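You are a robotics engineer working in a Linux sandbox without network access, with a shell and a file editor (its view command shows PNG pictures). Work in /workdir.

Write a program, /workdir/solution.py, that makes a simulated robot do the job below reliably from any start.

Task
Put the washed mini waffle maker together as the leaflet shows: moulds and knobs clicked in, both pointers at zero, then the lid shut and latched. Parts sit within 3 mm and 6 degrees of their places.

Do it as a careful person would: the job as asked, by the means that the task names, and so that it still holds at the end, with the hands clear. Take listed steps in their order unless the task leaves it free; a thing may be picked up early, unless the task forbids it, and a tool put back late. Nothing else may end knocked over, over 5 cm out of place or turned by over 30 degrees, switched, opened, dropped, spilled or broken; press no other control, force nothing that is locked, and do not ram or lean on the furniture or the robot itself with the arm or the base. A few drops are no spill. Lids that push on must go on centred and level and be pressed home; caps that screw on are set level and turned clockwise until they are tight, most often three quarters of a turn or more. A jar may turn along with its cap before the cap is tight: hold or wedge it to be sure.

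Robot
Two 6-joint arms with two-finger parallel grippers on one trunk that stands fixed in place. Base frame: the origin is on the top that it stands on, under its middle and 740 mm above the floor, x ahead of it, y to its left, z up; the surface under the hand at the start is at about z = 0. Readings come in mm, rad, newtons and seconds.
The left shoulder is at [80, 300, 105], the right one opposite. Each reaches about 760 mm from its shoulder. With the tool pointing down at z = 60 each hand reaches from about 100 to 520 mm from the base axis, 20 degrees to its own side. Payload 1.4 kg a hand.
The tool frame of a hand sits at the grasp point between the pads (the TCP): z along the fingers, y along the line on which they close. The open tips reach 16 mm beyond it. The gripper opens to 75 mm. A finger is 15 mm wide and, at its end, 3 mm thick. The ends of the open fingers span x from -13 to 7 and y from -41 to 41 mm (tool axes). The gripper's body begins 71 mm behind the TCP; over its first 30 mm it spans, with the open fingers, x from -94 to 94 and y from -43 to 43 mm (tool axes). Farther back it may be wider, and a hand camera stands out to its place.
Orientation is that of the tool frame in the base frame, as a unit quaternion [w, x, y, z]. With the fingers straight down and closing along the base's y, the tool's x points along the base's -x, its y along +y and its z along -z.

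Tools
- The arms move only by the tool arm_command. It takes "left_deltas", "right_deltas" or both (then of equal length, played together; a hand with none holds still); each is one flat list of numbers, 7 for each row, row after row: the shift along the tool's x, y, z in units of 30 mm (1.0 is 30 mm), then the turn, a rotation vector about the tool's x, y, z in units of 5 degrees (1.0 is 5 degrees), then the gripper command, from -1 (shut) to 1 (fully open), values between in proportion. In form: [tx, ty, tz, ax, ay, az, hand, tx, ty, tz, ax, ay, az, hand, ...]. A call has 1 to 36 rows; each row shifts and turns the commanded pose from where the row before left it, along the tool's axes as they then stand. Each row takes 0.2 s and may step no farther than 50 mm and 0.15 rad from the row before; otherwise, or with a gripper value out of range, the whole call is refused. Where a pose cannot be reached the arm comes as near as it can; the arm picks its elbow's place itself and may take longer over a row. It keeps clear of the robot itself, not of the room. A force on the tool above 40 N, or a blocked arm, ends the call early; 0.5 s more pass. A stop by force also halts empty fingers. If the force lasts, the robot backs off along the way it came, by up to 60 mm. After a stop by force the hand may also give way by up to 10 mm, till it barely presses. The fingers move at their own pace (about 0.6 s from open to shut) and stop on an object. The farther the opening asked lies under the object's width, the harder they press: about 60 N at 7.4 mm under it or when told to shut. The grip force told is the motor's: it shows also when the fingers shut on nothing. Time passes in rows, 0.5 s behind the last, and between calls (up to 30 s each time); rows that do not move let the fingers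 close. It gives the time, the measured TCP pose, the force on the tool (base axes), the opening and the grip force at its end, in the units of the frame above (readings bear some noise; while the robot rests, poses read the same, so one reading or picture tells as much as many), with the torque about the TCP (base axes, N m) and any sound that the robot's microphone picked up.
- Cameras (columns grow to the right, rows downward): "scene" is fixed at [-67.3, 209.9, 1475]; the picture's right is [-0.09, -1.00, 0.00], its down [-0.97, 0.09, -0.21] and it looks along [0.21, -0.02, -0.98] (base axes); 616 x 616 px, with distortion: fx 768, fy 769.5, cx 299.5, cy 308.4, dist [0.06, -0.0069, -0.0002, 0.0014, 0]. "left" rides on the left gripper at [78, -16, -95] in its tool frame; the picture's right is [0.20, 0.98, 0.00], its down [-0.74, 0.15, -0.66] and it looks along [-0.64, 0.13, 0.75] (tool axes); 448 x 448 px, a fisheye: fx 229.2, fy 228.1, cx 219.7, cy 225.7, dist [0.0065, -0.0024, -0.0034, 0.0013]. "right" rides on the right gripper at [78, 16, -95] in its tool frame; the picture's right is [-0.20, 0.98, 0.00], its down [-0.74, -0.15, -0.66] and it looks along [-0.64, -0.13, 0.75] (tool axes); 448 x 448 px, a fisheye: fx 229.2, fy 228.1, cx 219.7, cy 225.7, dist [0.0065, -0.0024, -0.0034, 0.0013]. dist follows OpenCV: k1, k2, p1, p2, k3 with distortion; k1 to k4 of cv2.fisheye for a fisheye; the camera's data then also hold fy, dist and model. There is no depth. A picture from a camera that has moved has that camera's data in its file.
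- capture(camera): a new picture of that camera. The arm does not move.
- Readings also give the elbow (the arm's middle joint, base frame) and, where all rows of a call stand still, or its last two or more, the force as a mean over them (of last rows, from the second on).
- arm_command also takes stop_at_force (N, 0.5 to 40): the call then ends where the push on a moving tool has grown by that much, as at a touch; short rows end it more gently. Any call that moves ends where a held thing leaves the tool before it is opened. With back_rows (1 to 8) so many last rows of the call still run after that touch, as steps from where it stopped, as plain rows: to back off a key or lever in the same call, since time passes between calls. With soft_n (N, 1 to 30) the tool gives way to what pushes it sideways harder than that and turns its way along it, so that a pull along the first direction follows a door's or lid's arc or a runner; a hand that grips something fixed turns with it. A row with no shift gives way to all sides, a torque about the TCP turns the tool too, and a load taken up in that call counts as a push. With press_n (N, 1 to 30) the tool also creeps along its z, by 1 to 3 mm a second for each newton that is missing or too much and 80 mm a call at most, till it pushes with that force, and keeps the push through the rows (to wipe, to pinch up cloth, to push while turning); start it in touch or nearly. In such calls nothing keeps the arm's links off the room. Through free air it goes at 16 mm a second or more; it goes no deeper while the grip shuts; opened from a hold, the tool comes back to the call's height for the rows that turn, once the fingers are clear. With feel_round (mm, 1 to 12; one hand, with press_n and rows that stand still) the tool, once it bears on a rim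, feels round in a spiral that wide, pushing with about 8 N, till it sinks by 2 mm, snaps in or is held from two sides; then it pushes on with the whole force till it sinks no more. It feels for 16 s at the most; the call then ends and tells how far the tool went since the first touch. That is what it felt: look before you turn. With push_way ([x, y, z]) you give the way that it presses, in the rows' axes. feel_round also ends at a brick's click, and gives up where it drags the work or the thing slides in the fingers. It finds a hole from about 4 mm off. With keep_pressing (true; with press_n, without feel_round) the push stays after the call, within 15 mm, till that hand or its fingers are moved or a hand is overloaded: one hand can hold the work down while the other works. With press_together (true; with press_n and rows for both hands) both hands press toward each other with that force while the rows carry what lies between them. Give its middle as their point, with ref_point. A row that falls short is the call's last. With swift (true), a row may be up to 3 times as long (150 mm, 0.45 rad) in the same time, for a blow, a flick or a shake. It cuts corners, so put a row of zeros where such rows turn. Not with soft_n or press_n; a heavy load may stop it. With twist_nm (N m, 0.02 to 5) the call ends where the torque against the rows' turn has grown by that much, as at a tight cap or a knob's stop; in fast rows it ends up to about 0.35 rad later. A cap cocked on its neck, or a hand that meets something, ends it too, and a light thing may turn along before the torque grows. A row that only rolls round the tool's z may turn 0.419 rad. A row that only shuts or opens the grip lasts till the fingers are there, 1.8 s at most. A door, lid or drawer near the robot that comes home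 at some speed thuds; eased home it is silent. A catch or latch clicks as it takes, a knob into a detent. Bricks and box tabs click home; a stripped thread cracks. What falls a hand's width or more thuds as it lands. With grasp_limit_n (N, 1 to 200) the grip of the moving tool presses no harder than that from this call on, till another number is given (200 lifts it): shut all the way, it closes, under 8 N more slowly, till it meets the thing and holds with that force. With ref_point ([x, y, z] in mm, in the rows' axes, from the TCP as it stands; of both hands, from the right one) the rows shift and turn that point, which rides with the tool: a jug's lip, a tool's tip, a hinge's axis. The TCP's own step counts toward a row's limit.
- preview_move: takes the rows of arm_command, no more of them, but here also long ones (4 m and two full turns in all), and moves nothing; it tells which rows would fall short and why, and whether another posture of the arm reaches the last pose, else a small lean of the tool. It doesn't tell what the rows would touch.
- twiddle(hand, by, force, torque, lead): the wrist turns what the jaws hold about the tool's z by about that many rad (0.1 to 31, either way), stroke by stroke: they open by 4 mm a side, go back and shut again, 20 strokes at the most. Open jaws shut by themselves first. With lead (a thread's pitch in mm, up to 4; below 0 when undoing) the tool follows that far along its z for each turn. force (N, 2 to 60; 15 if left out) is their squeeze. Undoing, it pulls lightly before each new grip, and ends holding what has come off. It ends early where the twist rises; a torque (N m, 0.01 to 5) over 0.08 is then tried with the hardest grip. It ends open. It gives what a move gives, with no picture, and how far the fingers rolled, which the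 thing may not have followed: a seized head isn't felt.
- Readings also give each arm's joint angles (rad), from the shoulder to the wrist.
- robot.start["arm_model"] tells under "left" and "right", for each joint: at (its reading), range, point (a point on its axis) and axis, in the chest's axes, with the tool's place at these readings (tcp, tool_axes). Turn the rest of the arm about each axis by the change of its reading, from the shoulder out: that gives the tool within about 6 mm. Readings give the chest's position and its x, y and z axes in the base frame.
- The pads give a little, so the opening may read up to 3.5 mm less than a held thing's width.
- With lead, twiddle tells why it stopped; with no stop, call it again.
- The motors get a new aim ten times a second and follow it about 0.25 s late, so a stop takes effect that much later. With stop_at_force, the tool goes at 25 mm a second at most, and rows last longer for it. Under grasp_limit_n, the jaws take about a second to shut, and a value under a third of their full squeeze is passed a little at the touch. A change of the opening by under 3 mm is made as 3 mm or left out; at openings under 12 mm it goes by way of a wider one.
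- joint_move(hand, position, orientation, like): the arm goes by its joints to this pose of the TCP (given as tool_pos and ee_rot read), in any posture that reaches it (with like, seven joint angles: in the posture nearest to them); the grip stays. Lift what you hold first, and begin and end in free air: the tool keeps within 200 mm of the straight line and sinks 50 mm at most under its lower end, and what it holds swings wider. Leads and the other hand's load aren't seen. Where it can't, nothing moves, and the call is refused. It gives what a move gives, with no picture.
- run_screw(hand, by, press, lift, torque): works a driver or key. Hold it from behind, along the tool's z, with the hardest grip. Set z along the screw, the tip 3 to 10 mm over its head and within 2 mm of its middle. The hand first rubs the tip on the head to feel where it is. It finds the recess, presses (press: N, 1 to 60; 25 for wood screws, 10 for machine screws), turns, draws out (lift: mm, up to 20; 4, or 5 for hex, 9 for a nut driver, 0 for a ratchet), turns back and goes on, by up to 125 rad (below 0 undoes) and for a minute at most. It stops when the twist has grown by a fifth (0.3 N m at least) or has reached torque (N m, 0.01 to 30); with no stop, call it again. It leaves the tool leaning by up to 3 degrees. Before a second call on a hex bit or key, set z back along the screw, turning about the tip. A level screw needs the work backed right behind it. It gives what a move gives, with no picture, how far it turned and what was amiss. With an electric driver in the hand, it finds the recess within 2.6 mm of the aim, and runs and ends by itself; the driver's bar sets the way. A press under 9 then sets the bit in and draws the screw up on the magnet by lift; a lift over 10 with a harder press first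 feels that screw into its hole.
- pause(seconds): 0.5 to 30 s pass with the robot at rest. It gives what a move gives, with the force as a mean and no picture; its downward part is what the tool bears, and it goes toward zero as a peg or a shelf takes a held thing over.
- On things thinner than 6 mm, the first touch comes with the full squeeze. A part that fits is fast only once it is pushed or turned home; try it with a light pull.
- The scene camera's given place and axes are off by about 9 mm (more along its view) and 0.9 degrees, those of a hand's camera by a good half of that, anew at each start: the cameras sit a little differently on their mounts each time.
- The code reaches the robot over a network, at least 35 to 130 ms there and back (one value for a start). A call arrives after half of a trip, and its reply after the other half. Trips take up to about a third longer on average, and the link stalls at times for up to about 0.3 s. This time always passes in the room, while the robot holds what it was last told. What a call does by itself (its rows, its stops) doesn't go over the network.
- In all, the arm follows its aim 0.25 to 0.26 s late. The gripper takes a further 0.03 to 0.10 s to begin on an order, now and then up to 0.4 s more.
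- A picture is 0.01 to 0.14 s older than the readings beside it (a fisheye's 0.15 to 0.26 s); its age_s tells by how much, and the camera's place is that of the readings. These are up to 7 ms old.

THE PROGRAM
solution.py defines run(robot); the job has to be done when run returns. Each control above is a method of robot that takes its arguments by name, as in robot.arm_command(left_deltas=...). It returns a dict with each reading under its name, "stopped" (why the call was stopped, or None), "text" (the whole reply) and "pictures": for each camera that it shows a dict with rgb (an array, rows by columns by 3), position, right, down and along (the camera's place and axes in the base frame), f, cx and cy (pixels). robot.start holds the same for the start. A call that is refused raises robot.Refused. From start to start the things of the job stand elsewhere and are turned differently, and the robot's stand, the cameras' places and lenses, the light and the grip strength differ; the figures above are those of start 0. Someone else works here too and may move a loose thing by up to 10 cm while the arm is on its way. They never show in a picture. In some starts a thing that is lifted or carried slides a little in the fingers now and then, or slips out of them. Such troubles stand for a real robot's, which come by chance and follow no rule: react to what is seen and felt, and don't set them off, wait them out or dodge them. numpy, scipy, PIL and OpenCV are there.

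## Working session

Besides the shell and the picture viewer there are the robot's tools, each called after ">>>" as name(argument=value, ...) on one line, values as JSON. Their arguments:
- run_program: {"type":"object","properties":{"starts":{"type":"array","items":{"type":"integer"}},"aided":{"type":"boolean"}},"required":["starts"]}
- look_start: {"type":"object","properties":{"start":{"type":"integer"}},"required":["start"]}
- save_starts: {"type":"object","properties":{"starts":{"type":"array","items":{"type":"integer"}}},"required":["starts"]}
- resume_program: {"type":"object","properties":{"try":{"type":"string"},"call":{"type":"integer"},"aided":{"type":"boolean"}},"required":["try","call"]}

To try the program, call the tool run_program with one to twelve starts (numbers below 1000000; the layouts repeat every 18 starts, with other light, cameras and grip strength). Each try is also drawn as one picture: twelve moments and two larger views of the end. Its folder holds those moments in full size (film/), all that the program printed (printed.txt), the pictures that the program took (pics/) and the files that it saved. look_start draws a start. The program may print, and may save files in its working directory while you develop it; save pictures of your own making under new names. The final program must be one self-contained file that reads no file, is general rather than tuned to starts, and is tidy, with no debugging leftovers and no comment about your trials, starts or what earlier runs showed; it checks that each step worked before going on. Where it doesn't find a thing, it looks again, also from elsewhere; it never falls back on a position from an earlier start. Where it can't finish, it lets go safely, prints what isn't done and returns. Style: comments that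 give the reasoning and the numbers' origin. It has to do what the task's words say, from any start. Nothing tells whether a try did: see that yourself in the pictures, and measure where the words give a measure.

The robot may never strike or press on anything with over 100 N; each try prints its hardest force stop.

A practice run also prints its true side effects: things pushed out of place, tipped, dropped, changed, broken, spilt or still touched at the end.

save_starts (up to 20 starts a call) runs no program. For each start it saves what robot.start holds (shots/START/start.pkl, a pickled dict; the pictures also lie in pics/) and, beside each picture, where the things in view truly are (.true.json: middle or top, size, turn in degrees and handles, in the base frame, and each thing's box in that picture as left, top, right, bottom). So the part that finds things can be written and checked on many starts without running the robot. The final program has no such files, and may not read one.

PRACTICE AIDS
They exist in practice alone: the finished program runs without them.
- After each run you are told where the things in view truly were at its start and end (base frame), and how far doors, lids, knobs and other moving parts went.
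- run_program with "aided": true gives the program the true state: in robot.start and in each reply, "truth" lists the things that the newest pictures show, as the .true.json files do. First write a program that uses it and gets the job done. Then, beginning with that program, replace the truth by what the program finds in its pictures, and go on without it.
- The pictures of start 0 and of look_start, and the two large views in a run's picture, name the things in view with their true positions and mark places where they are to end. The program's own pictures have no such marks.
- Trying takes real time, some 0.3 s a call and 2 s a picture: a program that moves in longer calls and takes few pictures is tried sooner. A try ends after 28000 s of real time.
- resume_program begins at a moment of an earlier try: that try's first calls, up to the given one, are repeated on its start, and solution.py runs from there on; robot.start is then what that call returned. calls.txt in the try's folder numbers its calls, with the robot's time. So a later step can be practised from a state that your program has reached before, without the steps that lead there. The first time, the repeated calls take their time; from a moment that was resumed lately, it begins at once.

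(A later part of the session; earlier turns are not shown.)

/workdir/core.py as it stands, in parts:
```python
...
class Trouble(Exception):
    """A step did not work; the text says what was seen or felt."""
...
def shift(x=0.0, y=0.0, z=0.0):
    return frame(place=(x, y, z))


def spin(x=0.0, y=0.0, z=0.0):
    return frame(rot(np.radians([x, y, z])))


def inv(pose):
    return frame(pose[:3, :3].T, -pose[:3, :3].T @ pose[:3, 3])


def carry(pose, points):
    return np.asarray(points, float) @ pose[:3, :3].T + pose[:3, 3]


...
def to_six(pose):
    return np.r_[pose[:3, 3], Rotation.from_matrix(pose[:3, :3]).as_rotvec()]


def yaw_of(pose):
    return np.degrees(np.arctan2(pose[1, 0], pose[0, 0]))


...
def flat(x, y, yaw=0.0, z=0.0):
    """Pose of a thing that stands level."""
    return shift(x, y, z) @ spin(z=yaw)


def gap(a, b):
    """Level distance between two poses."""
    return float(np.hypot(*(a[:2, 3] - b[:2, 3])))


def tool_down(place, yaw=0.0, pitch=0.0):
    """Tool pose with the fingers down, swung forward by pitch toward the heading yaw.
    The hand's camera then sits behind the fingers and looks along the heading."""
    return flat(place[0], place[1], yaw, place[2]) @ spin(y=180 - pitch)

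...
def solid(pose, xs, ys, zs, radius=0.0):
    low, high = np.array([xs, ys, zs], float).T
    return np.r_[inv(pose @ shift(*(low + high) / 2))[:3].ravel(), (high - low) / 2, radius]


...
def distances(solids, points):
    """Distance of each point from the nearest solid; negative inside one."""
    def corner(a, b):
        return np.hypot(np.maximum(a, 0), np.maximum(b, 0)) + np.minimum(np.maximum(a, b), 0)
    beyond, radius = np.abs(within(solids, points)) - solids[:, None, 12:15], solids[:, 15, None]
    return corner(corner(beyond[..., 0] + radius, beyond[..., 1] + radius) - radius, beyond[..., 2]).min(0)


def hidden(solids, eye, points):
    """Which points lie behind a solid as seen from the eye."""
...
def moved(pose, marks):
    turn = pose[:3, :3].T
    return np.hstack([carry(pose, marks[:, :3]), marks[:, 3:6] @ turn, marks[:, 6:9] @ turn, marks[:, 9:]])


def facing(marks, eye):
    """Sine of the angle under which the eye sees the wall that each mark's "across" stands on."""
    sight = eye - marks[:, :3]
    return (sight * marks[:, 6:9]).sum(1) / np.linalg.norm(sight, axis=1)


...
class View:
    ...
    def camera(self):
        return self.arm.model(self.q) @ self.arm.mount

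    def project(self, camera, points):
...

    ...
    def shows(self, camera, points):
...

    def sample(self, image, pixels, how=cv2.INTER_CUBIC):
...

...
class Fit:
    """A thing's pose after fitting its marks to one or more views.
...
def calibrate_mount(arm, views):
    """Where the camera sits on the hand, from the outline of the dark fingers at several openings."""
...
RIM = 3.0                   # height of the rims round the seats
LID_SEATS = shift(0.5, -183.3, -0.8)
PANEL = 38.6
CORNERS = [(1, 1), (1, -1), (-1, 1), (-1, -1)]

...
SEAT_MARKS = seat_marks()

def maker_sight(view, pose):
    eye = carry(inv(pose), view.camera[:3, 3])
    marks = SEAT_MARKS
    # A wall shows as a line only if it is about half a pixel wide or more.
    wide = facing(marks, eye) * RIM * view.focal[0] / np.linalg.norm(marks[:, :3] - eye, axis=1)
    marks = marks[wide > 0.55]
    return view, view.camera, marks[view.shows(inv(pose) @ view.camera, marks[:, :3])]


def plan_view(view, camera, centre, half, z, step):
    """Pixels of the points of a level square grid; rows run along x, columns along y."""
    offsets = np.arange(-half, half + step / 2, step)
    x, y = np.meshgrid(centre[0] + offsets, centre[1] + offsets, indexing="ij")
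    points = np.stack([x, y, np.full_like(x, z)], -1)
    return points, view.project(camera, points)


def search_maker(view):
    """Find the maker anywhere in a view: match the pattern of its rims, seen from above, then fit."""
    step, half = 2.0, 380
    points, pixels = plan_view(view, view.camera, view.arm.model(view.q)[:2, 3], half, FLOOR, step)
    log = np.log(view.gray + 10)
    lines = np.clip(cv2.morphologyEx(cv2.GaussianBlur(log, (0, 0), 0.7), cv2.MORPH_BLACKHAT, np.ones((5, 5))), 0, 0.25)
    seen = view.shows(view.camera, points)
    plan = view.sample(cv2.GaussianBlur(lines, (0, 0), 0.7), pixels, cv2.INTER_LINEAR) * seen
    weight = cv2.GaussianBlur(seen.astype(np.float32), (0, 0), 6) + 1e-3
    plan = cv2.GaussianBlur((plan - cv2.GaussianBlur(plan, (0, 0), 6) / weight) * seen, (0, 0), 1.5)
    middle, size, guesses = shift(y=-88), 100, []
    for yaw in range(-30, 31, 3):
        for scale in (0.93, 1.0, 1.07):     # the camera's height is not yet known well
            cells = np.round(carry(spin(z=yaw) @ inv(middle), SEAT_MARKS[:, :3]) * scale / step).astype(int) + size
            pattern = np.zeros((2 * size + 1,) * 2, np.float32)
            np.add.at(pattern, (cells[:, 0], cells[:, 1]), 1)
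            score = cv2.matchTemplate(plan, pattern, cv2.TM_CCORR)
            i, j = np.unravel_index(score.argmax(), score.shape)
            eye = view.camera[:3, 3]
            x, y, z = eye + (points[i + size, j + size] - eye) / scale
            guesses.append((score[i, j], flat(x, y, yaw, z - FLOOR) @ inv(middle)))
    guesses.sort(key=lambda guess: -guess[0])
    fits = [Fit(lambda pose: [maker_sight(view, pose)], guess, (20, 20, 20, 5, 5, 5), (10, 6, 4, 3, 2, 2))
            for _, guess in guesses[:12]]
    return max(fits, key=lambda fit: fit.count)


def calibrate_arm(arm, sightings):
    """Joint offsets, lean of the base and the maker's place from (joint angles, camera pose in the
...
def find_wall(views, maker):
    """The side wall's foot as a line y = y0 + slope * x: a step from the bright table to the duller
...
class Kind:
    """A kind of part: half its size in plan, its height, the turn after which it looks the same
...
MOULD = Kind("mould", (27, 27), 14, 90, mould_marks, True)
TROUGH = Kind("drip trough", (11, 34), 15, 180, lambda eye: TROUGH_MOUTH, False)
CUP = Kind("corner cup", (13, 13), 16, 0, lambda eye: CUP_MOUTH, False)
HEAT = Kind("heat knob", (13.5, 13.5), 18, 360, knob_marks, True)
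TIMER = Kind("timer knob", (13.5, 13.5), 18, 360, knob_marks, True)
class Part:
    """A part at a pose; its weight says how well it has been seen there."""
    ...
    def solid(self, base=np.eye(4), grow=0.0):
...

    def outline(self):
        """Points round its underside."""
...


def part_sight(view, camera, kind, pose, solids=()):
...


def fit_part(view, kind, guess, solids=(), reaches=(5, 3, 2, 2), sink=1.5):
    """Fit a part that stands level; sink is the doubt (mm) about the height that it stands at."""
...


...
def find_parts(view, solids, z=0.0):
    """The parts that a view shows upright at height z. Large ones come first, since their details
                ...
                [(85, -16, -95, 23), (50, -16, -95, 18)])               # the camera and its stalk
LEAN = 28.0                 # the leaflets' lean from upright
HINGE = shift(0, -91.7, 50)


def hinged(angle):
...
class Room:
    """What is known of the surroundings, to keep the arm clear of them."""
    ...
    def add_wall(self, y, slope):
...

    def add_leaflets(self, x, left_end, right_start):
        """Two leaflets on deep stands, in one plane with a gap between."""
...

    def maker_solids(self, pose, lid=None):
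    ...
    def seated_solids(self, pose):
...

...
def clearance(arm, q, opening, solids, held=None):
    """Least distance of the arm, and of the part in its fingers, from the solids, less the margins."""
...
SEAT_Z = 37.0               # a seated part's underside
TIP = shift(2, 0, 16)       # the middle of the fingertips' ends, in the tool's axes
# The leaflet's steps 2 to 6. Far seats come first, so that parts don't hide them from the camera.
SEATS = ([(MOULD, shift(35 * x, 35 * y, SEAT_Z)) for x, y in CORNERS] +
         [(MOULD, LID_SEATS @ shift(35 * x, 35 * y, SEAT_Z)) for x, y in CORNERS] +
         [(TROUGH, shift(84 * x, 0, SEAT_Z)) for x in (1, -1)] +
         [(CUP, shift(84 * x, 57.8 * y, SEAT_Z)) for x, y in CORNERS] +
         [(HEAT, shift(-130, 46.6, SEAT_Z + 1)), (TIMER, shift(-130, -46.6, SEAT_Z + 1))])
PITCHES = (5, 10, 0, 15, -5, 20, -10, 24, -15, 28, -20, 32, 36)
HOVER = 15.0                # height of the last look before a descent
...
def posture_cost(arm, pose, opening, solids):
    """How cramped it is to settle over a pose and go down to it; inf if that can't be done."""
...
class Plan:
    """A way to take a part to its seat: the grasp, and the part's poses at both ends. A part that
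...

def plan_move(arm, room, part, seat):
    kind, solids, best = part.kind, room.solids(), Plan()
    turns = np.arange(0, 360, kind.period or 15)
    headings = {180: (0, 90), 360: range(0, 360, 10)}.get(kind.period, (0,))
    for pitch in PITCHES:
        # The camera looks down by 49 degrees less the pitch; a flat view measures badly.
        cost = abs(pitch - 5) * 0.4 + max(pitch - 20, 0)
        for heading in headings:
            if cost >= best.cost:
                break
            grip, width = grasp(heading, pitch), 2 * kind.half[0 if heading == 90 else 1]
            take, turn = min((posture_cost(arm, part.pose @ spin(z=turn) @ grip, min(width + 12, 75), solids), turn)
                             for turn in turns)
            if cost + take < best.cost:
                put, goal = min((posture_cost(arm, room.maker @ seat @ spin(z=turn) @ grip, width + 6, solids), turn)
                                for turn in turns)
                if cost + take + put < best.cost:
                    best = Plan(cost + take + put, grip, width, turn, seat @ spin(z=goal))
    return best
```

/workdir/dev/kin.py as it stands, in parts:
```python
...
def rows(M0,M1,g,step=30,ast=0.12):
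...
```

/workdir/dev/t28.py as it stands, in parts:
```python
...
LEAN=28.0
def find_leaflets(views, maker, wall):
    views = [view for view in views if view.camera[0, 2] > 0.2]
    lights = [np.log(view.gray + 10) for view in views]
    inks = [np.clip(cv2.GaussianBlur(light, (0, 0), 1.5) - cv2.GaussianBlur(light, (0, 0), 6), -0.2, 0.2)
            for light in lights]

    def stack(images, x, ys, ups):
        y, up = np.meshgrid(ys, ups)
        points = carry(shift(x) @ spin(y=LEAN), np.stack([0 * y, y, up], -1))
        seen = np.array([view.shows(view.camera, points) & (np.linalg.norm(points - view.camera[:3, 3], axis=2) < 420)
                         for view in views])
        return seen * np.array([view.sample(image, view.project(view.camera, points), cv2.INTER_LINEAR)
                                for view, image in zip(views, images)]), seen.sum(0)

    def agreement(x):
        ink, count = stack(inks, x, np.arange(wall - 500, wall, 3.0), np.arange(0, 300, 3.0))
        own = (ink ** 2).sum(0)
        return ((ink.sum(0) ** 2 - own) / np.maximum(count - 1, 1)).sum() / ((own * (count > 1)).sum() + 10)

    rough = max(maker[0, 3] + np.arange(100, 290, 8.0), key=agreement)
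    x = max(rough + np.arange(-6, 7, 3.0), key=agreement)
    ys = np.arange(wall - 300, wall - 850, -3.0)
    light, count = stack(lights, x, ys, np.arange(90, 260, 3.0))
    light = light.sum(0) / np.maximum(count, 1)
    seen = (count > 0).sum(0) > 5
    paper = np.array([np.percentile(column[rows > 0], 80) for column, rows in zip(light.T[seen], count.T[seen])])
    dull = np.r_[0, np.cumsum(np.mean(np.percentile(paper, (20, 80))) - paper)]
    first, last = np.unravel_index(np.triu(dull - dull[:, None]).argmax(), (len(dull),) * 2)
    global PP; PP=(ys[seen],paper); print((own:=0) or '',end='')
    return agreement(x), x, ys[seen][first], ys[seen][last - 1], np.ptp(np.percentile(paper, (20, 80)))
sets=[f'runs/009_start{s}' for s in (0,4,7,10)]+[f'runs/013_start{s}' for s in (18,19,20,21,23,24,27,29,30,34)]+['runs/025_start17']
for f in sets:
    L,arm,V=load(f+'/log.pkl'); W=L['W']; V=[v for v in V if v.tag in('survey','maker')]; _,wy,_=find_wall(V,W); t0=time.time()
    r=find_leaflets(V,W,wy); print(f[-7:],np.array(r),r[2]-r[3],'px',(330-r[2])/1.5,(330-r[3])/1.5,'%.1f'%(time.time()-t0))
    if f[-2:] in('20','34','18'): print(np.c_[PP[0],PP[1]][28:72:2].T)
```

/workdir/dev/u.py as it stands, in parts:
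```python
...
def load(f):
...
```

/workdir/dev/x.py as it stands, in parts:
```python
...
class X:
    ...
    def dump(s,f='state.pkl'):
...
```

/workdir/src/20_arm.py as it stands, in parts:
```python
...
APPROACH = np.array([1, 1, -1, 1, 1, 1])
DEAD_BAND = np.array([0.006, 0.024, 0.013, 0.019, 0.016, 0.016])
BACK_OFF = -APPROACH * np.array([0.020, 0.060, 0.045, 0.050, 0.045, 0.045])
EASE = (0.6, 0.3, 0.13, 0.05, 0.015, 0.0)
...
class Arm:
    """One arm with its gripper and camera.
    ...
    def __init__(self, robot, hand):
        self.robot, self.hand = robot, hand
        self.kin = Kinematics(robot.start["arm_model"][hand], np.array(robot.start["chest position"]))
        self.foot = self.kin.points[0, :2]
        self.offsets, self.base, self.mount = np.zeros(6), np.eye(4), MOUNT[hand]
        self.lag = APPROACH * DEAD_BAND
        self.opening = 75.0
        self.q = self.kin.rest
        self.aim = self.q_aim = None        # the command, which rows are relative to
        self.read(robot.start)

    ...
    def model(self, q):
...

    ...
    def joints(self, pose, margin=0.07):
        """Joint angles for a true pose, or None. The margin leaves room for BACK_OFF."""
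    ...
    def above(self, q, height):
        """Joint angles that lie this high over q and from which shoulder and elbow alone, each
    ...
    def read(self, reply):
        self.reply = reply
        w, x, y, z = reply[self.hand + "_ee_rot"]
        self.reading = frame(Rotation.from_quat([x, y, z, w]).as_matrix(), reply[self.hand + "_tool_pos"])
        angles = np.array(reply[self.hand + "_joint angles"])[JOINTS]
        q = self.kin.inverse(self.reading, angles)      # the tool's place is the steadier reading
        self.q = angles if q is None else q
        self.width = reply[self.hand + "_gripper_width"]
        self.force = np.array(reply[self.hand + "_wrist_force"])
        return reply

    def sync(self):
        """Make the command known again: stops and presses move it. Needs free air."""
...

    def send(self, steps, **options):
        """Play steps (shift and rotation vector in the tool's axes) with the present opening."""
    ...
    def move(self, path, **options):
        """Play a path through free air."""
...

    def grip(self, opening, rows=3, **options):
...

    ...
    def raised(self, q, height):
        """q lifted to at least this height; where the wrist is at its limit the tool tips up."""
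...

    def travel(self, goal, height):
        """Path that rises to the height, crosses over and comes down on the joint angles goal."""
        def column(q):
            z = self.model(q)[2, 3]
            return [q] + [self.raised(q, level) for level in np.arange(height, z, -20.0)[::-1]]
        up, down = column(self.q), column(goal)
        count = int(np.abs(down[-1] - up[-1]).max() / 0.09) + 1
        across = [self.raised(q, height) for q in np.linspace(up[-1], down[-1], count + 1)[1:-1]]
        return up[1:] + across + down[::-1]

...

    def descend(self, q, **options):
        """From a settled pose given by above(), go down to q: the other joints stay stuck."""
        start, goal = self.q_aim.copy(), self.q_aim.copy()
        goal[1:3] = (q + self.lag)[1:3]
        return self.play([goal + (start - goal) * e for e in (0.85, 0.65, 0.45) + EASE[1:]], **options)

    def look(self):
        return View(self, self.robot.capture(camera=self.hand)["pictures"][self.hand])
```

```bash
cd /workdir; python - <<'E'
s=open('src/20_arm.py').read()
old=s[s.index("    def travel(self, goal, height):"):s.index("    def descend(self, q")]
new='''    def column(self, q, height):
        """Path from q straight up to the height."""
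        return [q] + [self.raised(q, level) for level in np.arange(height, self.model(q)[2, 3], -20.0)[::-1]]

    def across(self, stations, height):
        """Path through these joint angles that nowhere sinks under the height."""
        return [self.raised(q, height) for a, b in zip(stations, stations[1:])
                for q in np.linspace(a, b, int(np.abs(b - a).max() / 0.09) + 2)[1:]]

    def settle(self, q, tolerance=np.inf, path=None):
        """Come to rest at q from the APPROACH side, learning the lag until the tool is within
        tolerance. The path, if any, leads to where the approach begins."""
        for attempt in range(5):
            back = q + BACK_OFF
            if attempt or path is None:
                path = [(self.q_aim + back) / 2]
            self.move(path + [back, back] + [q + self.lag + (BACK_OFF - self.lag) * e for e in EASE])
            miss = np.linalg.norm(self.pose[:3, 3] - self.model(q)[:3, 3])
            if miss > 25:
                raise Trouble("the %s hand stays %.0f mm from its aim" % (self.hand, miss))
            usual = APPROACH * DEAD_BAND
            self.lag = np.clip(self.lag + 0.7 * (q - self.q), usual - 0.02, usual + 0.02)
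            if miss < tolerance * (1 + attempt / 4):
                return

'''
s=s.replace(old,new)
s=s.replace('''    def look(self):
''','''    def slide(self, way, rows=1, **options):
        """Shift the command by way (base axes), in so many rows."""
        return self.send([np.r_[self.pose[:3, :3].T @ way / rows, 0, 0, 0]] * rows, **options)

    def press(self, force, way=(0, 0, 0), rows=5, **options):
        """Bear straight down with the force, while the command shifts by way."""
        down = self.pose[:3, :3].T @ [0, 0, -1]
        return self.slide(np.array(way, float), rows, press_n=force, push_way=down.tolist(), **options)

    def rise(self, height):
        """Lift by this much. After a press the command lies deep below the tool, so it is raised
        in steps until the readings follow."""
        goal = self.pose[2, 3] + height
        for _ in range(14):
            if self.pose[2, 3] > goal:
                break
            self.slide(np.array([0, 0, 16.0]), 2)
        self.sync()

    def look(self):
''')
s=s.replace('''        self.force = np.array(reply[self.hand + "_wrist_force"])
''','''        self.force = np.array(reply[self.hand + "_wrist_force"])
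        self.snaps += "snap" in reply.get("text", "")
''').replace('''        self.opening = 75.0
''','''        self.opening, self.snaps = 75.0, 0
''')
open('src/20_arm.py','w').write(s)

s=open('src/40_maker.py').read()
old=s[s.index("def maker_sight(view, pose):"):s.index("def plan_view")]
new='''def maker_sight(view, pose, seated=(), held=None):
    """The marks of the maker that a view should show: the rims, and the tops of the seated parts."""
    local = inv(pose) @ view.camera
    eye = local[:3, 3]
    solids = [HINGE_BLOCKS] + ([held.solid(inv(pose) @ view.arm.model(view.q), 2)] if held else [])
    parts = [part.solid(grow=1) for part in seated]
    # A wall shows as a line only if it is about half a pixel wide or more.
    wide = facing(SEAT_MARKS, eye) * RIM * view.focal[0] / np.linalg.norm(SEAT_MARKS[:, :3] - eye, axis=1)
    groups = [(SEAT_MARKS[wide > 0.55], parts)]
    for i, part in enumerate(seated):
        marks = part.kind.marks(carry(inv(part.pose), eye))
        groups.append((moved(part.pose, marks[marks[:, 2] > 5]), parts[:i] + parts[i + 1:]))
    marks = np.vstack([marks[~hidden(np.array(solids + others), eye, marks[:, :3])] for marks, others in groups])
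    return view, view.camera, marks[view.shows(local, marks[:, :3])]


'''
s=s.replace(old,new)
s=s.replace("PANEL = 38.6\n","HINGE = shift(0, -91.7, 50)\nHINGE_BLOCKS = solid(np.eye(4), (-90, 98), (-105, -78), (20, 56))\n")
s=s.replace("def search_maker(view):","def search_maker(view, seated=(), held=None):").replace("[maker_sight(view, pose)], guess, (20, 20, 20, 5, 5, 5), (10, 6, 4, 3, 2, 2))","[maker_sight(view, pose, seated, held)], guess, (20, 20, 20, 5, 5, 5),\n                (10, 6, 4, 3, 2, 2))")
s=s.rstrip()+'''


def find_leaflets(views, maker, wall):
    """The leaflets behind the work: x of their foot, and y of both sides of the gap between them.
    Their plane is the one on which the views' prints agree; the gap is the dull stretch in it."""
    views = [view for view in views if view.camera[0, 2] > 0.2]
    lights = [np.log(view.gray + 10) for view in views]
    inks = [np.clip(cv2.GaussianBlur(light, (0, 0), 1.5) - cv2.GaussianBlur(light, (0, 0), 6), -0.2, 0.2)
            for light in lights]

    def stack(images, x, ys, ups):
        y, up = np.meshgrid(ys, ups)
        points = carry(shift(x) @ spin(y=LEAN), np.stack([0 * y, y, up], -1))
        seen = np.array([view.shows(view.camera, points) & (np.linalg.norm(points - view.camera[:3, 3], axis=2) < 420)
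                         for view in views])
        return seen * np.array([view.sample(image, view.project(view.camera, points), cv2.INTER_LINEAR)
                                for view, image in zip(views, images)]), seen.sum(0)

    def agreement(x):
        ink, count = stack(inks, x, np.arange(wall - 500, wall, 3.0), np.arange(0, 300, 3.0))
        own = (ink ** 2).sum(0)
        return ((ink.sum(0) ** 2 - own) / np.maximum(count - 1, 1)).sum() / ((own * (count > 1)).sum() + 10)

    rough = max(maker[0, 3] + np.arange(100, 290, 8.0), key=agreement)
    x = max(rough + np.arange(-6, 7, 3.0), key=agreement)
    ys = np.arange(wall - 300, wall - 850, -3.0)
    light, count = stack(lights, x, ys, np.arange(90, 260, 3.0))
    light, seen = light.sum(0) / np.maximum(count, 1), (count > 0).sum(0) > 5
    paper = np.array([np.percentile(column[rows > 0], 80) for column, rows in zip(light.T[seen], count.T[seen])])
    dull = np.r_[0, np.cumsum(np.mean(np.percentile(paper, (20, 80))) - paper)]
    first, last = np.unravel_index(np.triu(dull - dull[:, None]).argmax(), (len(dull),) * 2)
    return x, ys[seen][first], ys[seen][last - 1]


'''
s=s.replace("CORNERS = [","LEAN = 28.0                 # the leaflets' lean from upright\nCORNERS = [")
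open('src/40_maker.py','w').write(s)
s=open('src/60_room.py').read()
s=s.replace("LEAN = 28.0                 # the leaflets' lean from upright\nHINGE = shift(0, -91.7, 50)\n","")
open('src/60_room.py','w').write(s)
s=open('src/50_parts.py').read()
open('src/50_parts.py','w').write(s.rstrip()+'\n\n\n')

s=open('src/70_plan.py').read()
s=s.replace("""[(MOULD, shift(35 * x, 35 * y, SEAT_Z)) for x, y in CORNERS] +""","""[(MOULD, shift(35 * x, 35 * y, SEAT_Z)) for x, y in CORNERS] +""")
s=s.replace("[(CUP, shift(84 * x, 57.8 * y, SEAT_Z)) for x, y in CORNERS] +","[(CUP, shift(84 * x, 57.8 * y, SEAT_Z)) for y in (-1, 1) for x in (1, -1)] +")
s=s.replace("PITCHES = (5, 10, 0, 15, -5, 20, -10, 24, -15, 28, -20, 32, 36)","PITCHES = (5, 10, 0, 15, -5, 20, -10, 24, -15, 28, -20)")
s=s.rstrip()+'''


def polar(arm, place):
    """Distance and direction of a place from the arm's foot."""
    x, y = place[:2] - arm.foot
    return np.hypot(x, y), np.degrees(np.arctan2(y, x))


def viewpoints(arm, room, place, height=70.0):
    """Joint angles from which the camera sees a place well, past the open fingers; best first."""
    solids, azimuth = room.solids(), polar(arm, place)[1]
    blockers = np.array(room.fixed[3:] + room.maker_solids(room.maker))
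    for short in (0, 50, 100, 160):
        for swing, pitch in itertools.product((0, -35, 35, -70, 70, -100, 100), (5, 20, -15)):
            pose = flat(*place[:2], azimuth + swing, place[2]) @ tool_down((-short - 10, 0, height + short / 3), 0, pitch)
            q = arm.joints(pose)
            if (q is not None and min(clearance(arm, at, 75, solids) for at in (q, q + BACK_OFF)) > 8
                    and not hidden(blockers, carry(pose, arm.mount[:3, 3]), place[None] + [0, 0, 16])[0]):
                yield q


def plan_drag(arm, room, part, good):
    """A way to slide a part with the shut fingertips in its hollow, to where good(part) holds:
    the tool's pose at the start and the shift, or None. The tips may lean any way, so they get
    at parts that the open fingers don't."""
    others = room.solids(without=part)
    radius, azimuth = polar(arm, part.pose[:3, 3])
    depth = {MOULD: 10, TROUGH: 6, CUP: 7}.get(part.kind, part.kind.height)
    spots = [(0, 0)] + {TROUGH: [(0, 22), (0, -22)], CUP: [(6, 0), (-6, 0), (0, 6), (0, -6)]}.get(part.kind, [])
    rim = part.outline() + [0, 0, part.kind.height / 2]
    now = min(distances(others[3:], rim).min(), 4) - 0.5
    poses = []
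    for (x, y), lean, roll in itertools.product(spots, range(-36, 55, 6), (0, 45, -45, 75, -75, 105, -105)):
        pose = tool_down(carry(part.pose, (x, y, depth)), azimuth, lean) @ spin(z=roll) @ inv(TIP)
        cost = posture_cost(arm, pose, 0, others)
        if cost < np.inf:
            poses.append((cost + abs(lean) + np.hypot(x, y), len(poses), pose))
    rightmost = min(other.pose[1, 3] for other in room.loose)       # beyond lie other people's things
    for length, swing in itertools.product(range(30, 241, 30), (0, 20, -20, 45, -45, 70, -70, 100, -100)):
        heading = np.radians(azimuth + swing + 180 * (radius > 300))
        way = length * np.array([np.cos(heading), np.sin(heading), 0])
        shares = np.linspace(0, 1, length // 15 + 1)[1:]
        there = Part(part.kind, shift(*way) @ part.pose)
        if (not 190 < polar(arm, there.pose[:3, 3])[0] < 500 or there.pose[1, 3] < rightmost or
                distances(others[3:], rim + way).min() < 15 or
                min(distances(others[3:], rim + way * share).min() for share in shares) < now):
            continue
        for _, _, pose in sorted(poses)[:12]:
            if all(posture_cost(arm, shift(*way * share) @ pose, 0, others) < np.inf for share in shares):
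                if good(there):
                    return pose, way
                break
    return None


'''
s=s.replace("def plan_move(arm, room, part, seat):\n    kind, solids, best = part.kind, room.solids(), Plan()","def plan_move(arm, room, part, seat, instead_of=None):\n    kind, solids, best = part.kind, room.solids(without=instead_of), Plan()")
open('src/70_plan.py','w').write(s)
s=open('src/10_geometry.py').read()
open('src/10_geometry.py','w').write("import itertools\n\n"+s)
E
cat > src/80_job.py <<'E'
# --------------------------------------------------------------------------- the job

CRUISE = 105.0              # the tool's height on the way: a held part clears the maker by 25 mm
FIRM = 200                  # the pads hold by friction of 0.4, so a push of 25 N needs the full grip
GENTLE = 20
# Places to look from, high over whatever lies on the table: distance and direction from the arm's
# foot, swing of the heading, pitch, height, opening. The openings differ for calibrate_mount.
SURVEY = [(200, 15, 0, -15, 135, 50), (210, -35, 0, -15, 135, 75), (230, -60, 0, 0, 135, 25),
          (250, -78, 0, 0, 135, 75), (410, -68, 0, 0, 135, 50), (470, -45, 45, 0, 150, 0),
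          (490, -32, -20, 0, 160, 0), (380, -42, 0, 0, 135, 75), (260, 4, -4, 3, 130, 75)]
# Places to look at the maker from, in its frame: place, heading, pitch.
MAKER_VIEWS = [((0, -40, 130), 0, 12), ((-170, -50, 120), 15, 0), ((-60, -75, 120), -65, 0),
               ((-30, -190, 110), 55, 0), ((10, -130, 170), 10, 25)]


def note(*words):
    pass


class Job:
    def __init__(self, robot):
        self.arm = Arm(robot, "left")
        self.room = Room(self.arm.foot)
        self.held = None            # the part in the fingers, in the tool's frame
        self.pulled = 0.0           # how far the maker has been drawn from the wall

    # ---- getting about

    def go(self, q, tolerance=np.inf, height=CRUISE):
        """Travel to q at a safe height. Where the direct way is tight, the wrist does its turning
        at a hub in front of the foot."""
        arm, solids = self.arm, self.room.solids()
        up, down = arm.column(arm.q, height), arm.column(q + BACK_OFF, height)
        hub = arm.joints(tool_down((*(arm.foot + [280, -60]), CRUISE + 20), -12, 10))
        hubs = [np.r_[hub[:4], end[4:]] for end in (up[-1], down[-1])]
        best = (-np.inf, None)
        for stations in ([], hubs[:1], hubs[1:], hubs, [hub]):
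            path = arm.across([up[-1], *stations, down[-1]], height)
            free = [clearance(arm, at, max(arm.opening, arm.width), solids, self.held) for at in [up[-1]] + path]
            best = max(best, (min(free), path), key=lambda option: option[0])
            if min(free) >= min(10, free[0] - 0.5, free[-1] - 0.5):
                best = (min(free), path)
                break
        arm.settle(q, tolerance, up[1:] + best[1] + down[-2::-1])

    def reach(self, pose):
        q = self.arm.joints(pose, 0.03)
        if q is None:
            raise Trouble("the arm does not reach (%.0f, %.0f, %.0f)" % tuple(pose[:3, 3]))
        return q

    def look_from(self, place, heading, pitch):
        """A view from a pose, with more pitch if it takes that to reach; None if there's no room."""
        for extra in range(0, 30, 3):
            q = self.arm.joints(tool_down(place, heading, pitch + extra))
            if q is not None and clearance(self.arm, q, 75, self.room.solids(), self.held) > 8:
                self.go(q)
                return self.arm.look()
        return None

    def survey(self):
        views = []
        for radius, azimuth, swing, pitch, z, opening in SURVEY:
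            self.arm.opening = opening if self.held is None else self.arm.opening
            place = carry(flat(*self.arm.foot, azimuth), (radius, 0, z))
            views.append(self.look_from(place, azimuth + swing, pitch))
        return [view for view in views if view]

    # ---- getting to know the place

    def explore(self):
        arm, room = self.arm, self.room
        arm.sync()
        views = self.survey()
        calibrate_mount(arm, views)
        room.maker = self.find_maker(views[-1])
        for _ in range(3):      # a maker that is moved meanwhile spoils the round
            near, sightings = [], []
            for place, heading, pitch in MAKER_VIEWS:
                view = self.look_from(carry(room.maker, place), yaw_of(room.maker) + heading, pitch)
                fit = view and Fit(lambda pose: [maker_sight(view, pose)], room.maker, (20, 20, 20, 5, 5, 5),
                                   (10, 6, 4, 3, 2, 2))
                if view and fit.share < 0.7:
                    fit = search_maker(view)
                if view and fit.share > 0.6:
                    near.append(view)
                    sightings.append((view.q, inv(fit.pose) @ view.camera))
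                    room.maker, error = calibrate_arm(arm, sightings)
            note("calibrated", len(sightings), error)
            if len(sightings) > 2 and error < 2:
                break
        else:
            raise Trouble("the views of the maker do not agree")
        _, self.wall, slope = find_wall(views + near, room.maker)
        room.add_wall(self.wall, slope)
        room.add_leaflets(*find_leaflets(views + near, room.maker, self.wall))
        note("maker", room.maker[:2, 3], yaw_of(room.maker), "wall", self.wall)
        for view in views + near:
            self.take_stock(view)
        note(*[(part.kind.name[:4], *part.pose[:2, 3].round(), round(part.weight, 1)) for part in room.loose])

    def find_maker(self, view):
        """Search for the maker in this view, and else from other places over the bench."""
        for x, y in ((330, 340), (380, 250), (280, 380), (300, 200)):
            fit = view and search_maker(view, self.room.seated, self.held)
            if fit and fit.share > 0.55 and fit.count > 60:
                return flat(*fit.pose[:2, 3], yaw_of(fit.pose))
            view = self.look_from((x, y, 130), 0, 3)
        raise Trouble("the waffle maker is not to be seen")

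    def sight_maker(self, view):
        """The maker's pose as this view has it, or None if it isn't where it was. What is left of
        the arm's errors is the same for the maker and the fingers, so it drops out."""
        room = self.room
        fit = Fit(lambda pose: [maker_sight(view, pose, room.seated, self.held)], room.maker, (6, 6, 3, 1, 1, 1.5),
                  (10, 6, 4, 3, 2, 2))
        note("  maker", fit.share, fit.count, to_six(inv(room.maker) @ fit.pose) * [1, 1, 1, 57, 57, 57], fit.error[:3])
        if fit.share < 0.5 or fit.count < 30:
            return None
        room.maker = flat(*fit.pose[:2, 3], yaw_of(fit.pose))
        return fit.pose

    def take_stock(self, view, fresh=False):
        """Add what a view shows to the list of loose parts. A fresh view outweighs older ones."""
        room = self.room
        found = find_parts(view, np.array(room.fixed[1:] + room.maker_solids(room.maker) + room.seated_solids(room.maker)))
        for part in found:
            rivals = [other for other in room.loose if distances(other.solid()[None], part.pose[None, :3, 3])[0] < 10
                      or distances(part.solid()[None], other.pose[None, :3, 3])[0] < 10]
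            for other in rivals:
                if other.kind is part.kind:
                    if other.weight > 2 * part.weight and not (fresh and part.weight > 0.8):
                        part.pose = other.pose
                    part.weight += other.weight
            if all(other.kind is part.kind or other.weight < part.weight or fresh and part.weight > 0.8
                   for other in rivals):
                room.loose = [other for other in room.loose if other not in rivals] + [part]
        return [part for part in found if part in room.loose]

    def inspect(self, part):
        """Look at a part from close by, from up to two sides. If it isn't there, it is struck off."""
        self.arm.opening = 75
        last = None
        for q in viewpoints(self.arm, self.room, part.pose[:3, 3]):
            if last is not None and abs(q[5] - last[5]) < 0.8:
                continue
            self.go(q)
            for seen in self.take_stock(self.arm.look(), fresh=True):
                if seen.kind is part.kind and gap(seen.pose, part.pose) < 30:
                    return seen
            if last is not None:
                break
            last = q
        self.room.loose = [other for other in self.room.loose if other is not part]
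        return None

    # ---- one part

    def choose(self, kind, seat):
        """A loose part of this kind that has just been seen, and a plan for it."""
        arm, room = self.arm, self.room
        searches, tried = 0, []
        for _ in range(12):
            # Those by the lid's handle come first, then those that lie handy; faint finds are last.
            handle = room.maker @ shift(y=-295)
            parts = sorted((part for part in room.loose if part.kind is kind and
                            all(gap(part.pose, pose) > 20 for pose in tried)),
                           key=lambda part: (part.weight < 0.6, gap(part.pose, handle) > 70,
                                             abs(polar(arm, part.pose[:3, 3])[0] - 330)))
            if not parts:
                if searches == 2:
                    break
                searches += 1
                for view in self.survey():
                    self.take_stock(view, fresh=True)
                continue
            part = next((part for part in parts if part.weight > 0.6 and plan_move(arm, room, part, seat).grip is not None),
                        parts[0])
            part = self.inspect(part)
            if part is None:
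                continue
            plan = plan_move(arm, room, part, seat)
            if plan.grip is not None:
                return part, plan
            drag = plan_drag(arm, room, part, lambda there: plan_move(arm, room, there, seat, part).grip is not None)
            if drag:
                self.drag(part, *drag)
            else:
                tried.append(part.pose)
        raise Trouble("no %s is found that the hand gets at" % kind.name)

    def refit(self, part):
        """Measure a part again from where the hand hovers; returns how far it was off."""
        room, view = self.room, self.arm.look()
        fit = fit_part(view, part.kind, part.pose, np.array(room.maker_solids(room.maker)), (12, 8, 5, 3, 2, 2))
        note("  refit", fit.share, fit.count, to_six(inv(part.pose) @ fit.pose) * [1, 1, 1, 57, 57, 57])
        if fit.share < 0.5 or fit.count < 7:
            raise Trouble("the %s is not seen under the hand" % part.kind.name)
        off, part.pose = gap(part.pose, fit.pose), flat(*fit.pose[:2, 3], yaw_of(fit.pose), fit.pose[2, 3])
        return off

    def drag(self, part, pose, way):
        arm = self.arm
        note("drag", part.kind.name, part.pose[:2, 3], way)
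        offset = inv(part.pose) @ pose
        arm.opening = 0
        self.go(arm.above(self.reach(pose), 35), 2)
        self.refit(part)
        q = self.reach(part.pose @ offset)
        arm.settle(arm.above(q, 25), 1)
        arm.descend(q)
        start, length = carry(arm.pose, TIP[:3, 3]), np.linalg.norm(way)
        for _ in range(8):
            left = length - (carry(arm.pose, TIP[:3, 3]) - start) @ way / length
            note("  left", left, carry(arm.pose, TIP[:3, 3])[2] - part.pose[2, 3], arm.force)
            if left < 5 or arm.press(3, way * min(left, 60) / length, int(min(left, 60) / 6) + 2)["stopped"]:
                break
        part.pose = shift(*(carry(arm.pose, TIP[:3, 3]) - start)[:2]) @ part.pose
        arm.rise(25)

    def pick(self, part, plan):
        arm, kind = self.arm, part.kind
        offset = spin(z=plan.turn) @ plan.grip
        arm.opening = min(plan.width + 12, 75)
        self.go(arm.above(self.reach(part.pose @ offset), 25), 2)
        for _ in range(3):
            off = self.refit(part)
            q = self.reach(part.pose @ offset)
            arm.settle(arm.above(q, 25), 1)
            if off < 5:
                break
        if arm.descend(q)["stopped"]:
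            raise Trouble("the fingers met something over the %s" % kind.name)
        held = Part(kind, inv(arm.pose) @ part.pose @ spin(z=plan.turn))
        arm.grip(0, 6, grasp_limit_n=FIRM if kind.clicks else GENTLE)
        note("  gripped", arm.width, to_six(inv(plan.grip @ held.pose)) * [1, 1, 1, 57, 57, 57])
        if abs(arm.width + 1 - plan.width) > 3.5:
            raise Trouble("the fingers closed to %.1f mm on the %s" % (arm.width, kind.name))
        self.held, self.source = held, part.pose @ offset
        self.room.loose.remove(part)

    def sight_held(self, view):
        """Measure how the part sits in the fingers: it may slide and tip between the pads."""
        arm, held = self.arm, self.held
        fit = Fit(lambda pose: [part_sight(view, arm.mount, held.kind, pose)], held.pose, (3, 3, 1.5, 1.5, 1.5, 2),
                  (8, 5, 3, 2, 2))
        note("  held", fit.share, fit.count, to_six(inv(held.pose) @ fit.pose) * [1, 1, 1, 57, 57, 57])
        if fit.share < 0.4:
            raise Trouble("the %s is not seen in the fingers" % held.kind.name)
        held.pose = fit.pose

    def line_up(self, goal):
        """Bring the held part HOVER over its seat; returns the joint angles that seat it and the
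        maker's pose."""
        arm, room = self.arm, self.room
        self.go(arm.above(self.reach(room.maker @ goal @ inv(self.held.pose)), 35), 3)
        for _ in range(6):
            view = arm.look()
            self.sight_held(view)
            maker = self.sight_maker(view)
            if maker is None:
                room.maker = self.find_maker(view)
                self.go(arm.above(self.reach(room.maker @ goal @ inv(self.held.pose)), 35), 3)
                continue
            q = self.reach(maker @ goal @ inv(self.held.pose))
            miss = to_six(inv(arm.model(arm.above(q, HOVER))) @ arm.pose)
            miss = max(np.linalg.norm(miss[:3]), 40 * np.linalg.norm(miss[3:]))     # 40 mm: a part's corner
            if miss > 0.7:
                arm.settle(arm.above(q, HOVER), 0.6 if miss < 10 else 1.5)
            if miss < 4:
                return q, maker
        raise Trouble("the %s does not come to rest over its seat" % self.held.kind.name)

    def put(self, plan):
        arm, kind = self.arm, self.held.kind
        for attempt in range(4):
            q, maker = self.line_up(plan.goal)
            snaps = arm.snaps
            arm.descend(q)

            def offset():
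                return to_six(inv(maker @ plan.goal) @ arm.pose @ self.held.pose) * [1, 1, 1, 57, 57, 57]
            note("  down", offset())
            for force in (6, 14, 20, 25, 30) if kind.clicks else (6,):
                if arm.snaps == snaps:
                    arm.press(force)
                    note("  press", force, offset(), arm.snaps - snaps)
            if arm.snaps > snaps if kind.clicks else offset()[2] < 2:
                break
            arm.rise(HOVER)
        else:
            raise Trouble("the %s does not go into its seat" % kind.name)
        arm.grip(plan.width + 6)
        self.held = None
        self.room.seated.append(Part(kind, plan.goal))
        arm.rise(25)

    def install(self, kind, seat):
        for _ in range(4):
            try:
                part, plan = self.choose(kind, seat)
                note(kind.name, seat[:2, 3], "from", part.pose[:2, 3], "cost", plan.cost, "pitch", np.degrees(np.arccos(-plan.grip[2, 2])))
                self.pick(part, plan)
                self.put(plan)
                return
            except Trouble as trouble:
                print("trying again:", trouble)
                self.recover()
        raise Trouble("a %s is not in its seat" % kind.name)

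    def recover(self):
        arm = self.arm
        if self.held is not None and arm.width < self.held.kind.half[0]:
            self.held = None
        if self.held is None:
            arm.grip(min(arm.width + 8, 75))
        if arm.pose[2, 3] < 80:
            arm.rise(25)
        else:
            arm.sync()
        if self.held is not None:
            raise Trouble("still holding")


E
cat > dev/h.py <<'E'
"""dev harness: records pictures, notes and resumable states"""
import sys,pickle,time,traceback,inspect; sys.path.insert(0,'/workdir')
import core
from core import *
np.set_printoptions(precision=1,suppress=True,linewidth=200)
def getkind(n): return {k.name:k for k in (MOULD,TROUGH,CUP,HEAT,TIMER)}[n]
Kind.__reduce__=lambda s:(getkind,(s.name,))
class Count:
    def __init__(s,r,n=0): s.r=r; s.n=n; s.start=r.start; s.Refused=r.Refused; s.truth=None
    def __getattr__(s,k):
        f=getattr(s.r,k)
        def g(**a):
            s.n+=1; out=f(**a)
            if out.get('truth'): s.truth=out['truth']
            if k=='capture': s.pic=out['pictures'][a['camera']]
            if out.get('stopped'): note('  STOP',out['stopped'][:120])
            h=[l for l in out['text'].split('\n') if 'heard' in l and 'snap' not in l]
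            if h: note('  SOUND',h)
            return out
        return g
LOG=[]; NOTES=open('notes.txt','w'); J=None
def fmt(w): return '%.2f'%w if isinstance(w,(float,np.floating)) else ('('+' '.join(map(fmt,w))+')' if isinstance(w,tuple) else str(w))
def note(*w): print(J.arm.robot.n if J else 0,'p%d'%(len(LOG)-1),*map(fmt,w),file=NOTES,flush=True)
core.note=note
def state(j):
    r=j.arm.robot; j.arm.robot=None; rep=j.arm.reply; j.arm.reply={k:v for k,v in rep.items() if k!='pictures'}
    try: return pickle.dumps(j)
    finally: j.arm.robot=r
_look=Arm.look
def look(s):
    v=_look(s); LOG.append((inspect.stack()[1].function+'<'+inspect.stack()[2].function,s.robot.pic,state(J),s.robot.truth)); return v
Arm.look=look
def mark(j,tag):
    open('s%d.pkl'%j.arm.robot.n,'wb').write(state(j)); note('STATE',tag,'t',j.arm.reply.get('t'))
def start(robot,resume=None):
    global J
    if resume:
        J=pickle.load(open('/workdir/runs/%s/s%d.pkl'%resume,'rb')); J.arm.robot=Count(robot,resume[1])
    else: J=Job(Count(robot))
    return J
def session(robot,body,resume=None):
    j=start(robot,resume); t0=time.time()
    try: body(j)
    except Exception: print(traceback.format_exc()[-700:])
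    pickle.dump(LOG,open('log.pkl','wb')); print('real %.0f cpu %.0f pics %d'%(time.time()-t0,time.process_time(),len(LOG)))
E
cat > solution.py <<'E'
import sys; sys.path.insert(0,'/workdir/dev')
from h import *
def body(j):
    j.explore(); mark(j,'explored')
    for k,s in SEATS[:12]:
        j.install(k,s); mark(j,k.name)
def run(robot): session(robot,body)
E
python dev/build.py; python -c "import core"
```

```text
(no output)
```

>>> run_program(starts=[27,35], aided=true)

```text
start 27: the program ran to its end; ended at 819 s after 350 calls; force stops 1, the hardest at 42 N; side effects: none; picture: runs/026_start27/film.png
truly, at the start (base frame, mm): mini waffle maker middle [373.0, 486.0, 28.0], turned -92.0 degrees; drip trough middle [174.0, 448.0, 8.0], turned -115.0 degrees; drip trough middle [158.0, 309.0, 8.0], turned -94.0 degrees; corner cup middle [212.0, 331.0, 8.0], turned -88.0 degrees; corner cup middle [238.0, 246.0, 8.0], turned -127.0 degrees; corner cup middle [339.0, 144.0, 8.0], turned -96.0 degrees; corner cup middle [498.0, 189.0, 8.0], turned -93.0 degrees; mini mould middle [150.0, 134.0, 7.0], turned -62.0 degrees; mini mould middle [161.0, 19.0, 7.0], turned -66.0 degrees; mini mould middle [276.0, 79.0, 7.0], turned -96.0 degrees; mini mould middle [288.0, 5.0, 7.0], turned -93.0 degrees; mini mould middle [407.0, 139.0, 7.0], turned -116.0 degrees; mini mould middle [399.0, 45.0, 7.0], turned -113.0 degrees; mini mould middle [582.0, 121.0, 7.0], turned -104.0 degrees; mini mould middle [569.0, 28.0, 7.0], turned -120.0 degrees; heat knob middle [183.0, 206.0, 9.0], turned -118.0 degrees
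truly, at the end (base frame, mm): mini waffle maker middle [373.0, 486.0, 28.0], turned -92.0 degrees; drip trough middle [174.0, 448.0, 8.0], turned -115.0 degrees; drip trough middle [158.0, 309.0, 8.0], turned -94.0 degrees; corner cup middle [212.0, 331.0, 8.0], turned -88.0 degrees; corner cup middle [238.0, 246.0, 8.0], turned -127.0 degrees; corner cup middle [339.0, 144.0, 8.0], turned -96.0 degrees; corner cup middle [498.0, 189.0, 8.0], turned -93.0 degrees; mini mould middle [423.0, 273.0, 43.0], turned -92.0 degrees; mini mould middle [431.0, 457.0, 43.0], turned -2.0 degrees; mini mould middle [434.0, 527.0, 43.0], turned -92.0 degrees; mini mould middle [364.0, 530.0, 43.0], turned -2.0 degrees; mini mould middle [426.0, 343.0, 43.0], turned -93.0 degrees; mini mould middle [361.0, 460.0, 43.0], turned -92.0 degrees; mini mould middle [582.0, 121.0, 7.0], turned -104.0 degrees; mini mould middle [356.0, 346.0, 43.0], turned -92.0 degrees; heat knob middle [183.0, 206.0, 9.0], turned -118.0 degrees
trying again: no mould is found that the hand gets at
trying again: no mould is found that the hand gets at
trying again: no mould is found that the hand gets at
trying again: no mould is found that the hand gets at
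Traceback (most recent call last):
  File "/workdir/dev/h.py", line 43, in session
    try: body(j)
         ~~~~^^^
  File "solution.py", line 6, in body
    j.install(k,s); mark(j,k.name)
    ~~~~~~~~~^^^^^
  File "/workdir/core.py", line 1382, in install
    raise Trouble("a %s is not in its seat" % kind.name)
core.Trouble: a mould is not in its seat

real 885 cpu 127 pics 112

start 35: the program ran to its end; ended at 816 s after 357 calls; force stops 2, the hardest at 40 N; side effects: none; picture: runs/026_start35/film.png
truly, at the start (base frame, mm): mini waffle maker middle [381.0, 409.0, 28.0], turned -85.0 degrees; drip trough middle [275.0, 254.0, 8.0], turned -87.0 degrees; drip trough middle [270.0, 133.0, 8.0], turned -96.0 degrees; corner cup middle [183.0, 214.0, 8.0], turned -122.0 degrees; corner cup middle [175.0, 96.0, 8.0], turned -98.0 degrees; corner cup middle [440.0, 93.0, 8.0], turned -122.0 degrees; corner cup middle [365.0, 115.0, 8.0], turned -100.0 degrees; mini mould middle [182.0, -14.0, 7.0], turned -79.0 degrees; mini mould middle [170.0, -112.0, 7.0], turned -68.0 degrees; mini mould middle [341.0, -16.0, 7.0], turned -102.0 degrees; mini mould middle [333.0, -96.0, 7.0], turned -90.0 degrees; mini mould middle [421.0, 15.0, 7.0], turned -93.0 degrees; mini mould middle [414.0, -95.0, 7.0], turned -83.0 degrees; mini mould middle [546.0, -13.0, 7.0], turned -85.0 degrees; mini mould middle [642.0, -68.0, 7.0], turned -112.0 degrees; heat knob middle [224.0, 55.0, 9.0], turned -111.0 degrees
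truly, at the end (base frame, mm): mini waffle maker middle [373.0, 380.0, 28.0], turned -81.0 degrees; drip trough middle [275.0, 254.0, 8.0], turned -87.0 degrees; drip trough middle [270.0, 133.0, 8.0], turned -96.0 degrees; corner cup middle [183.0, 214.0, 8.0], turned -122.0 degrees; corner cup middle [175.0, 96.0, 8.0], turned -98.0 degrees; corner cup middle [440.0, 93.0, 8.0], turned -122.0 degrees; corner cup middle [381.0, 35.0, 8.0], turned -43.0 degrees; mini mould middle [424.0, 432.0, 43.0], turned 9.0 degrees; mini mould middle [435.0, 362.0, 43.0], turned 9.0 degrees; mini mould middle [355.0, 421.0, 43.0], turned -81.0 degrees; mini mould middle [452.0, 250.0, 43.0], turned 9.0 degrees; mini mould middle [366.0, 352.0, 43.0], turned -81.0 degrees; mini mould middle [463.0, 181.0, 43.0], turned 9.0 degrees; mini mould middle [383.0, 239.0, 43.0], turned 9.0 degrees; mini mould middle [642.0, -68.0, 7.0], turned -112.0 degrees; heat knob middle [224.0, 55.0, 9.0], turned -111.0 degrees
trying again: no mould is found that the hand gets at
trying again: no mould is found that the hand gets at
trying again: no mould is found that the hand gets at
trying again: no mould is found that the hand gets at
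Traceback (most recent call last):
  File "/workdir/dev/h.py", line 43, in session
    try: body(j)
         ~~~~^^^
  File "solution.py", line 6, in body
    j.install(k,s); mark(j,k.name)
    ~~~~~~~~~^^^^^
  File "/workdir/core.py", line 1382, in install
    raise Trouble("a %s is not in its seat" % kind.name)
core.Trouble: a mould is not in its seat

real 858 cpu 106 pics 107
```

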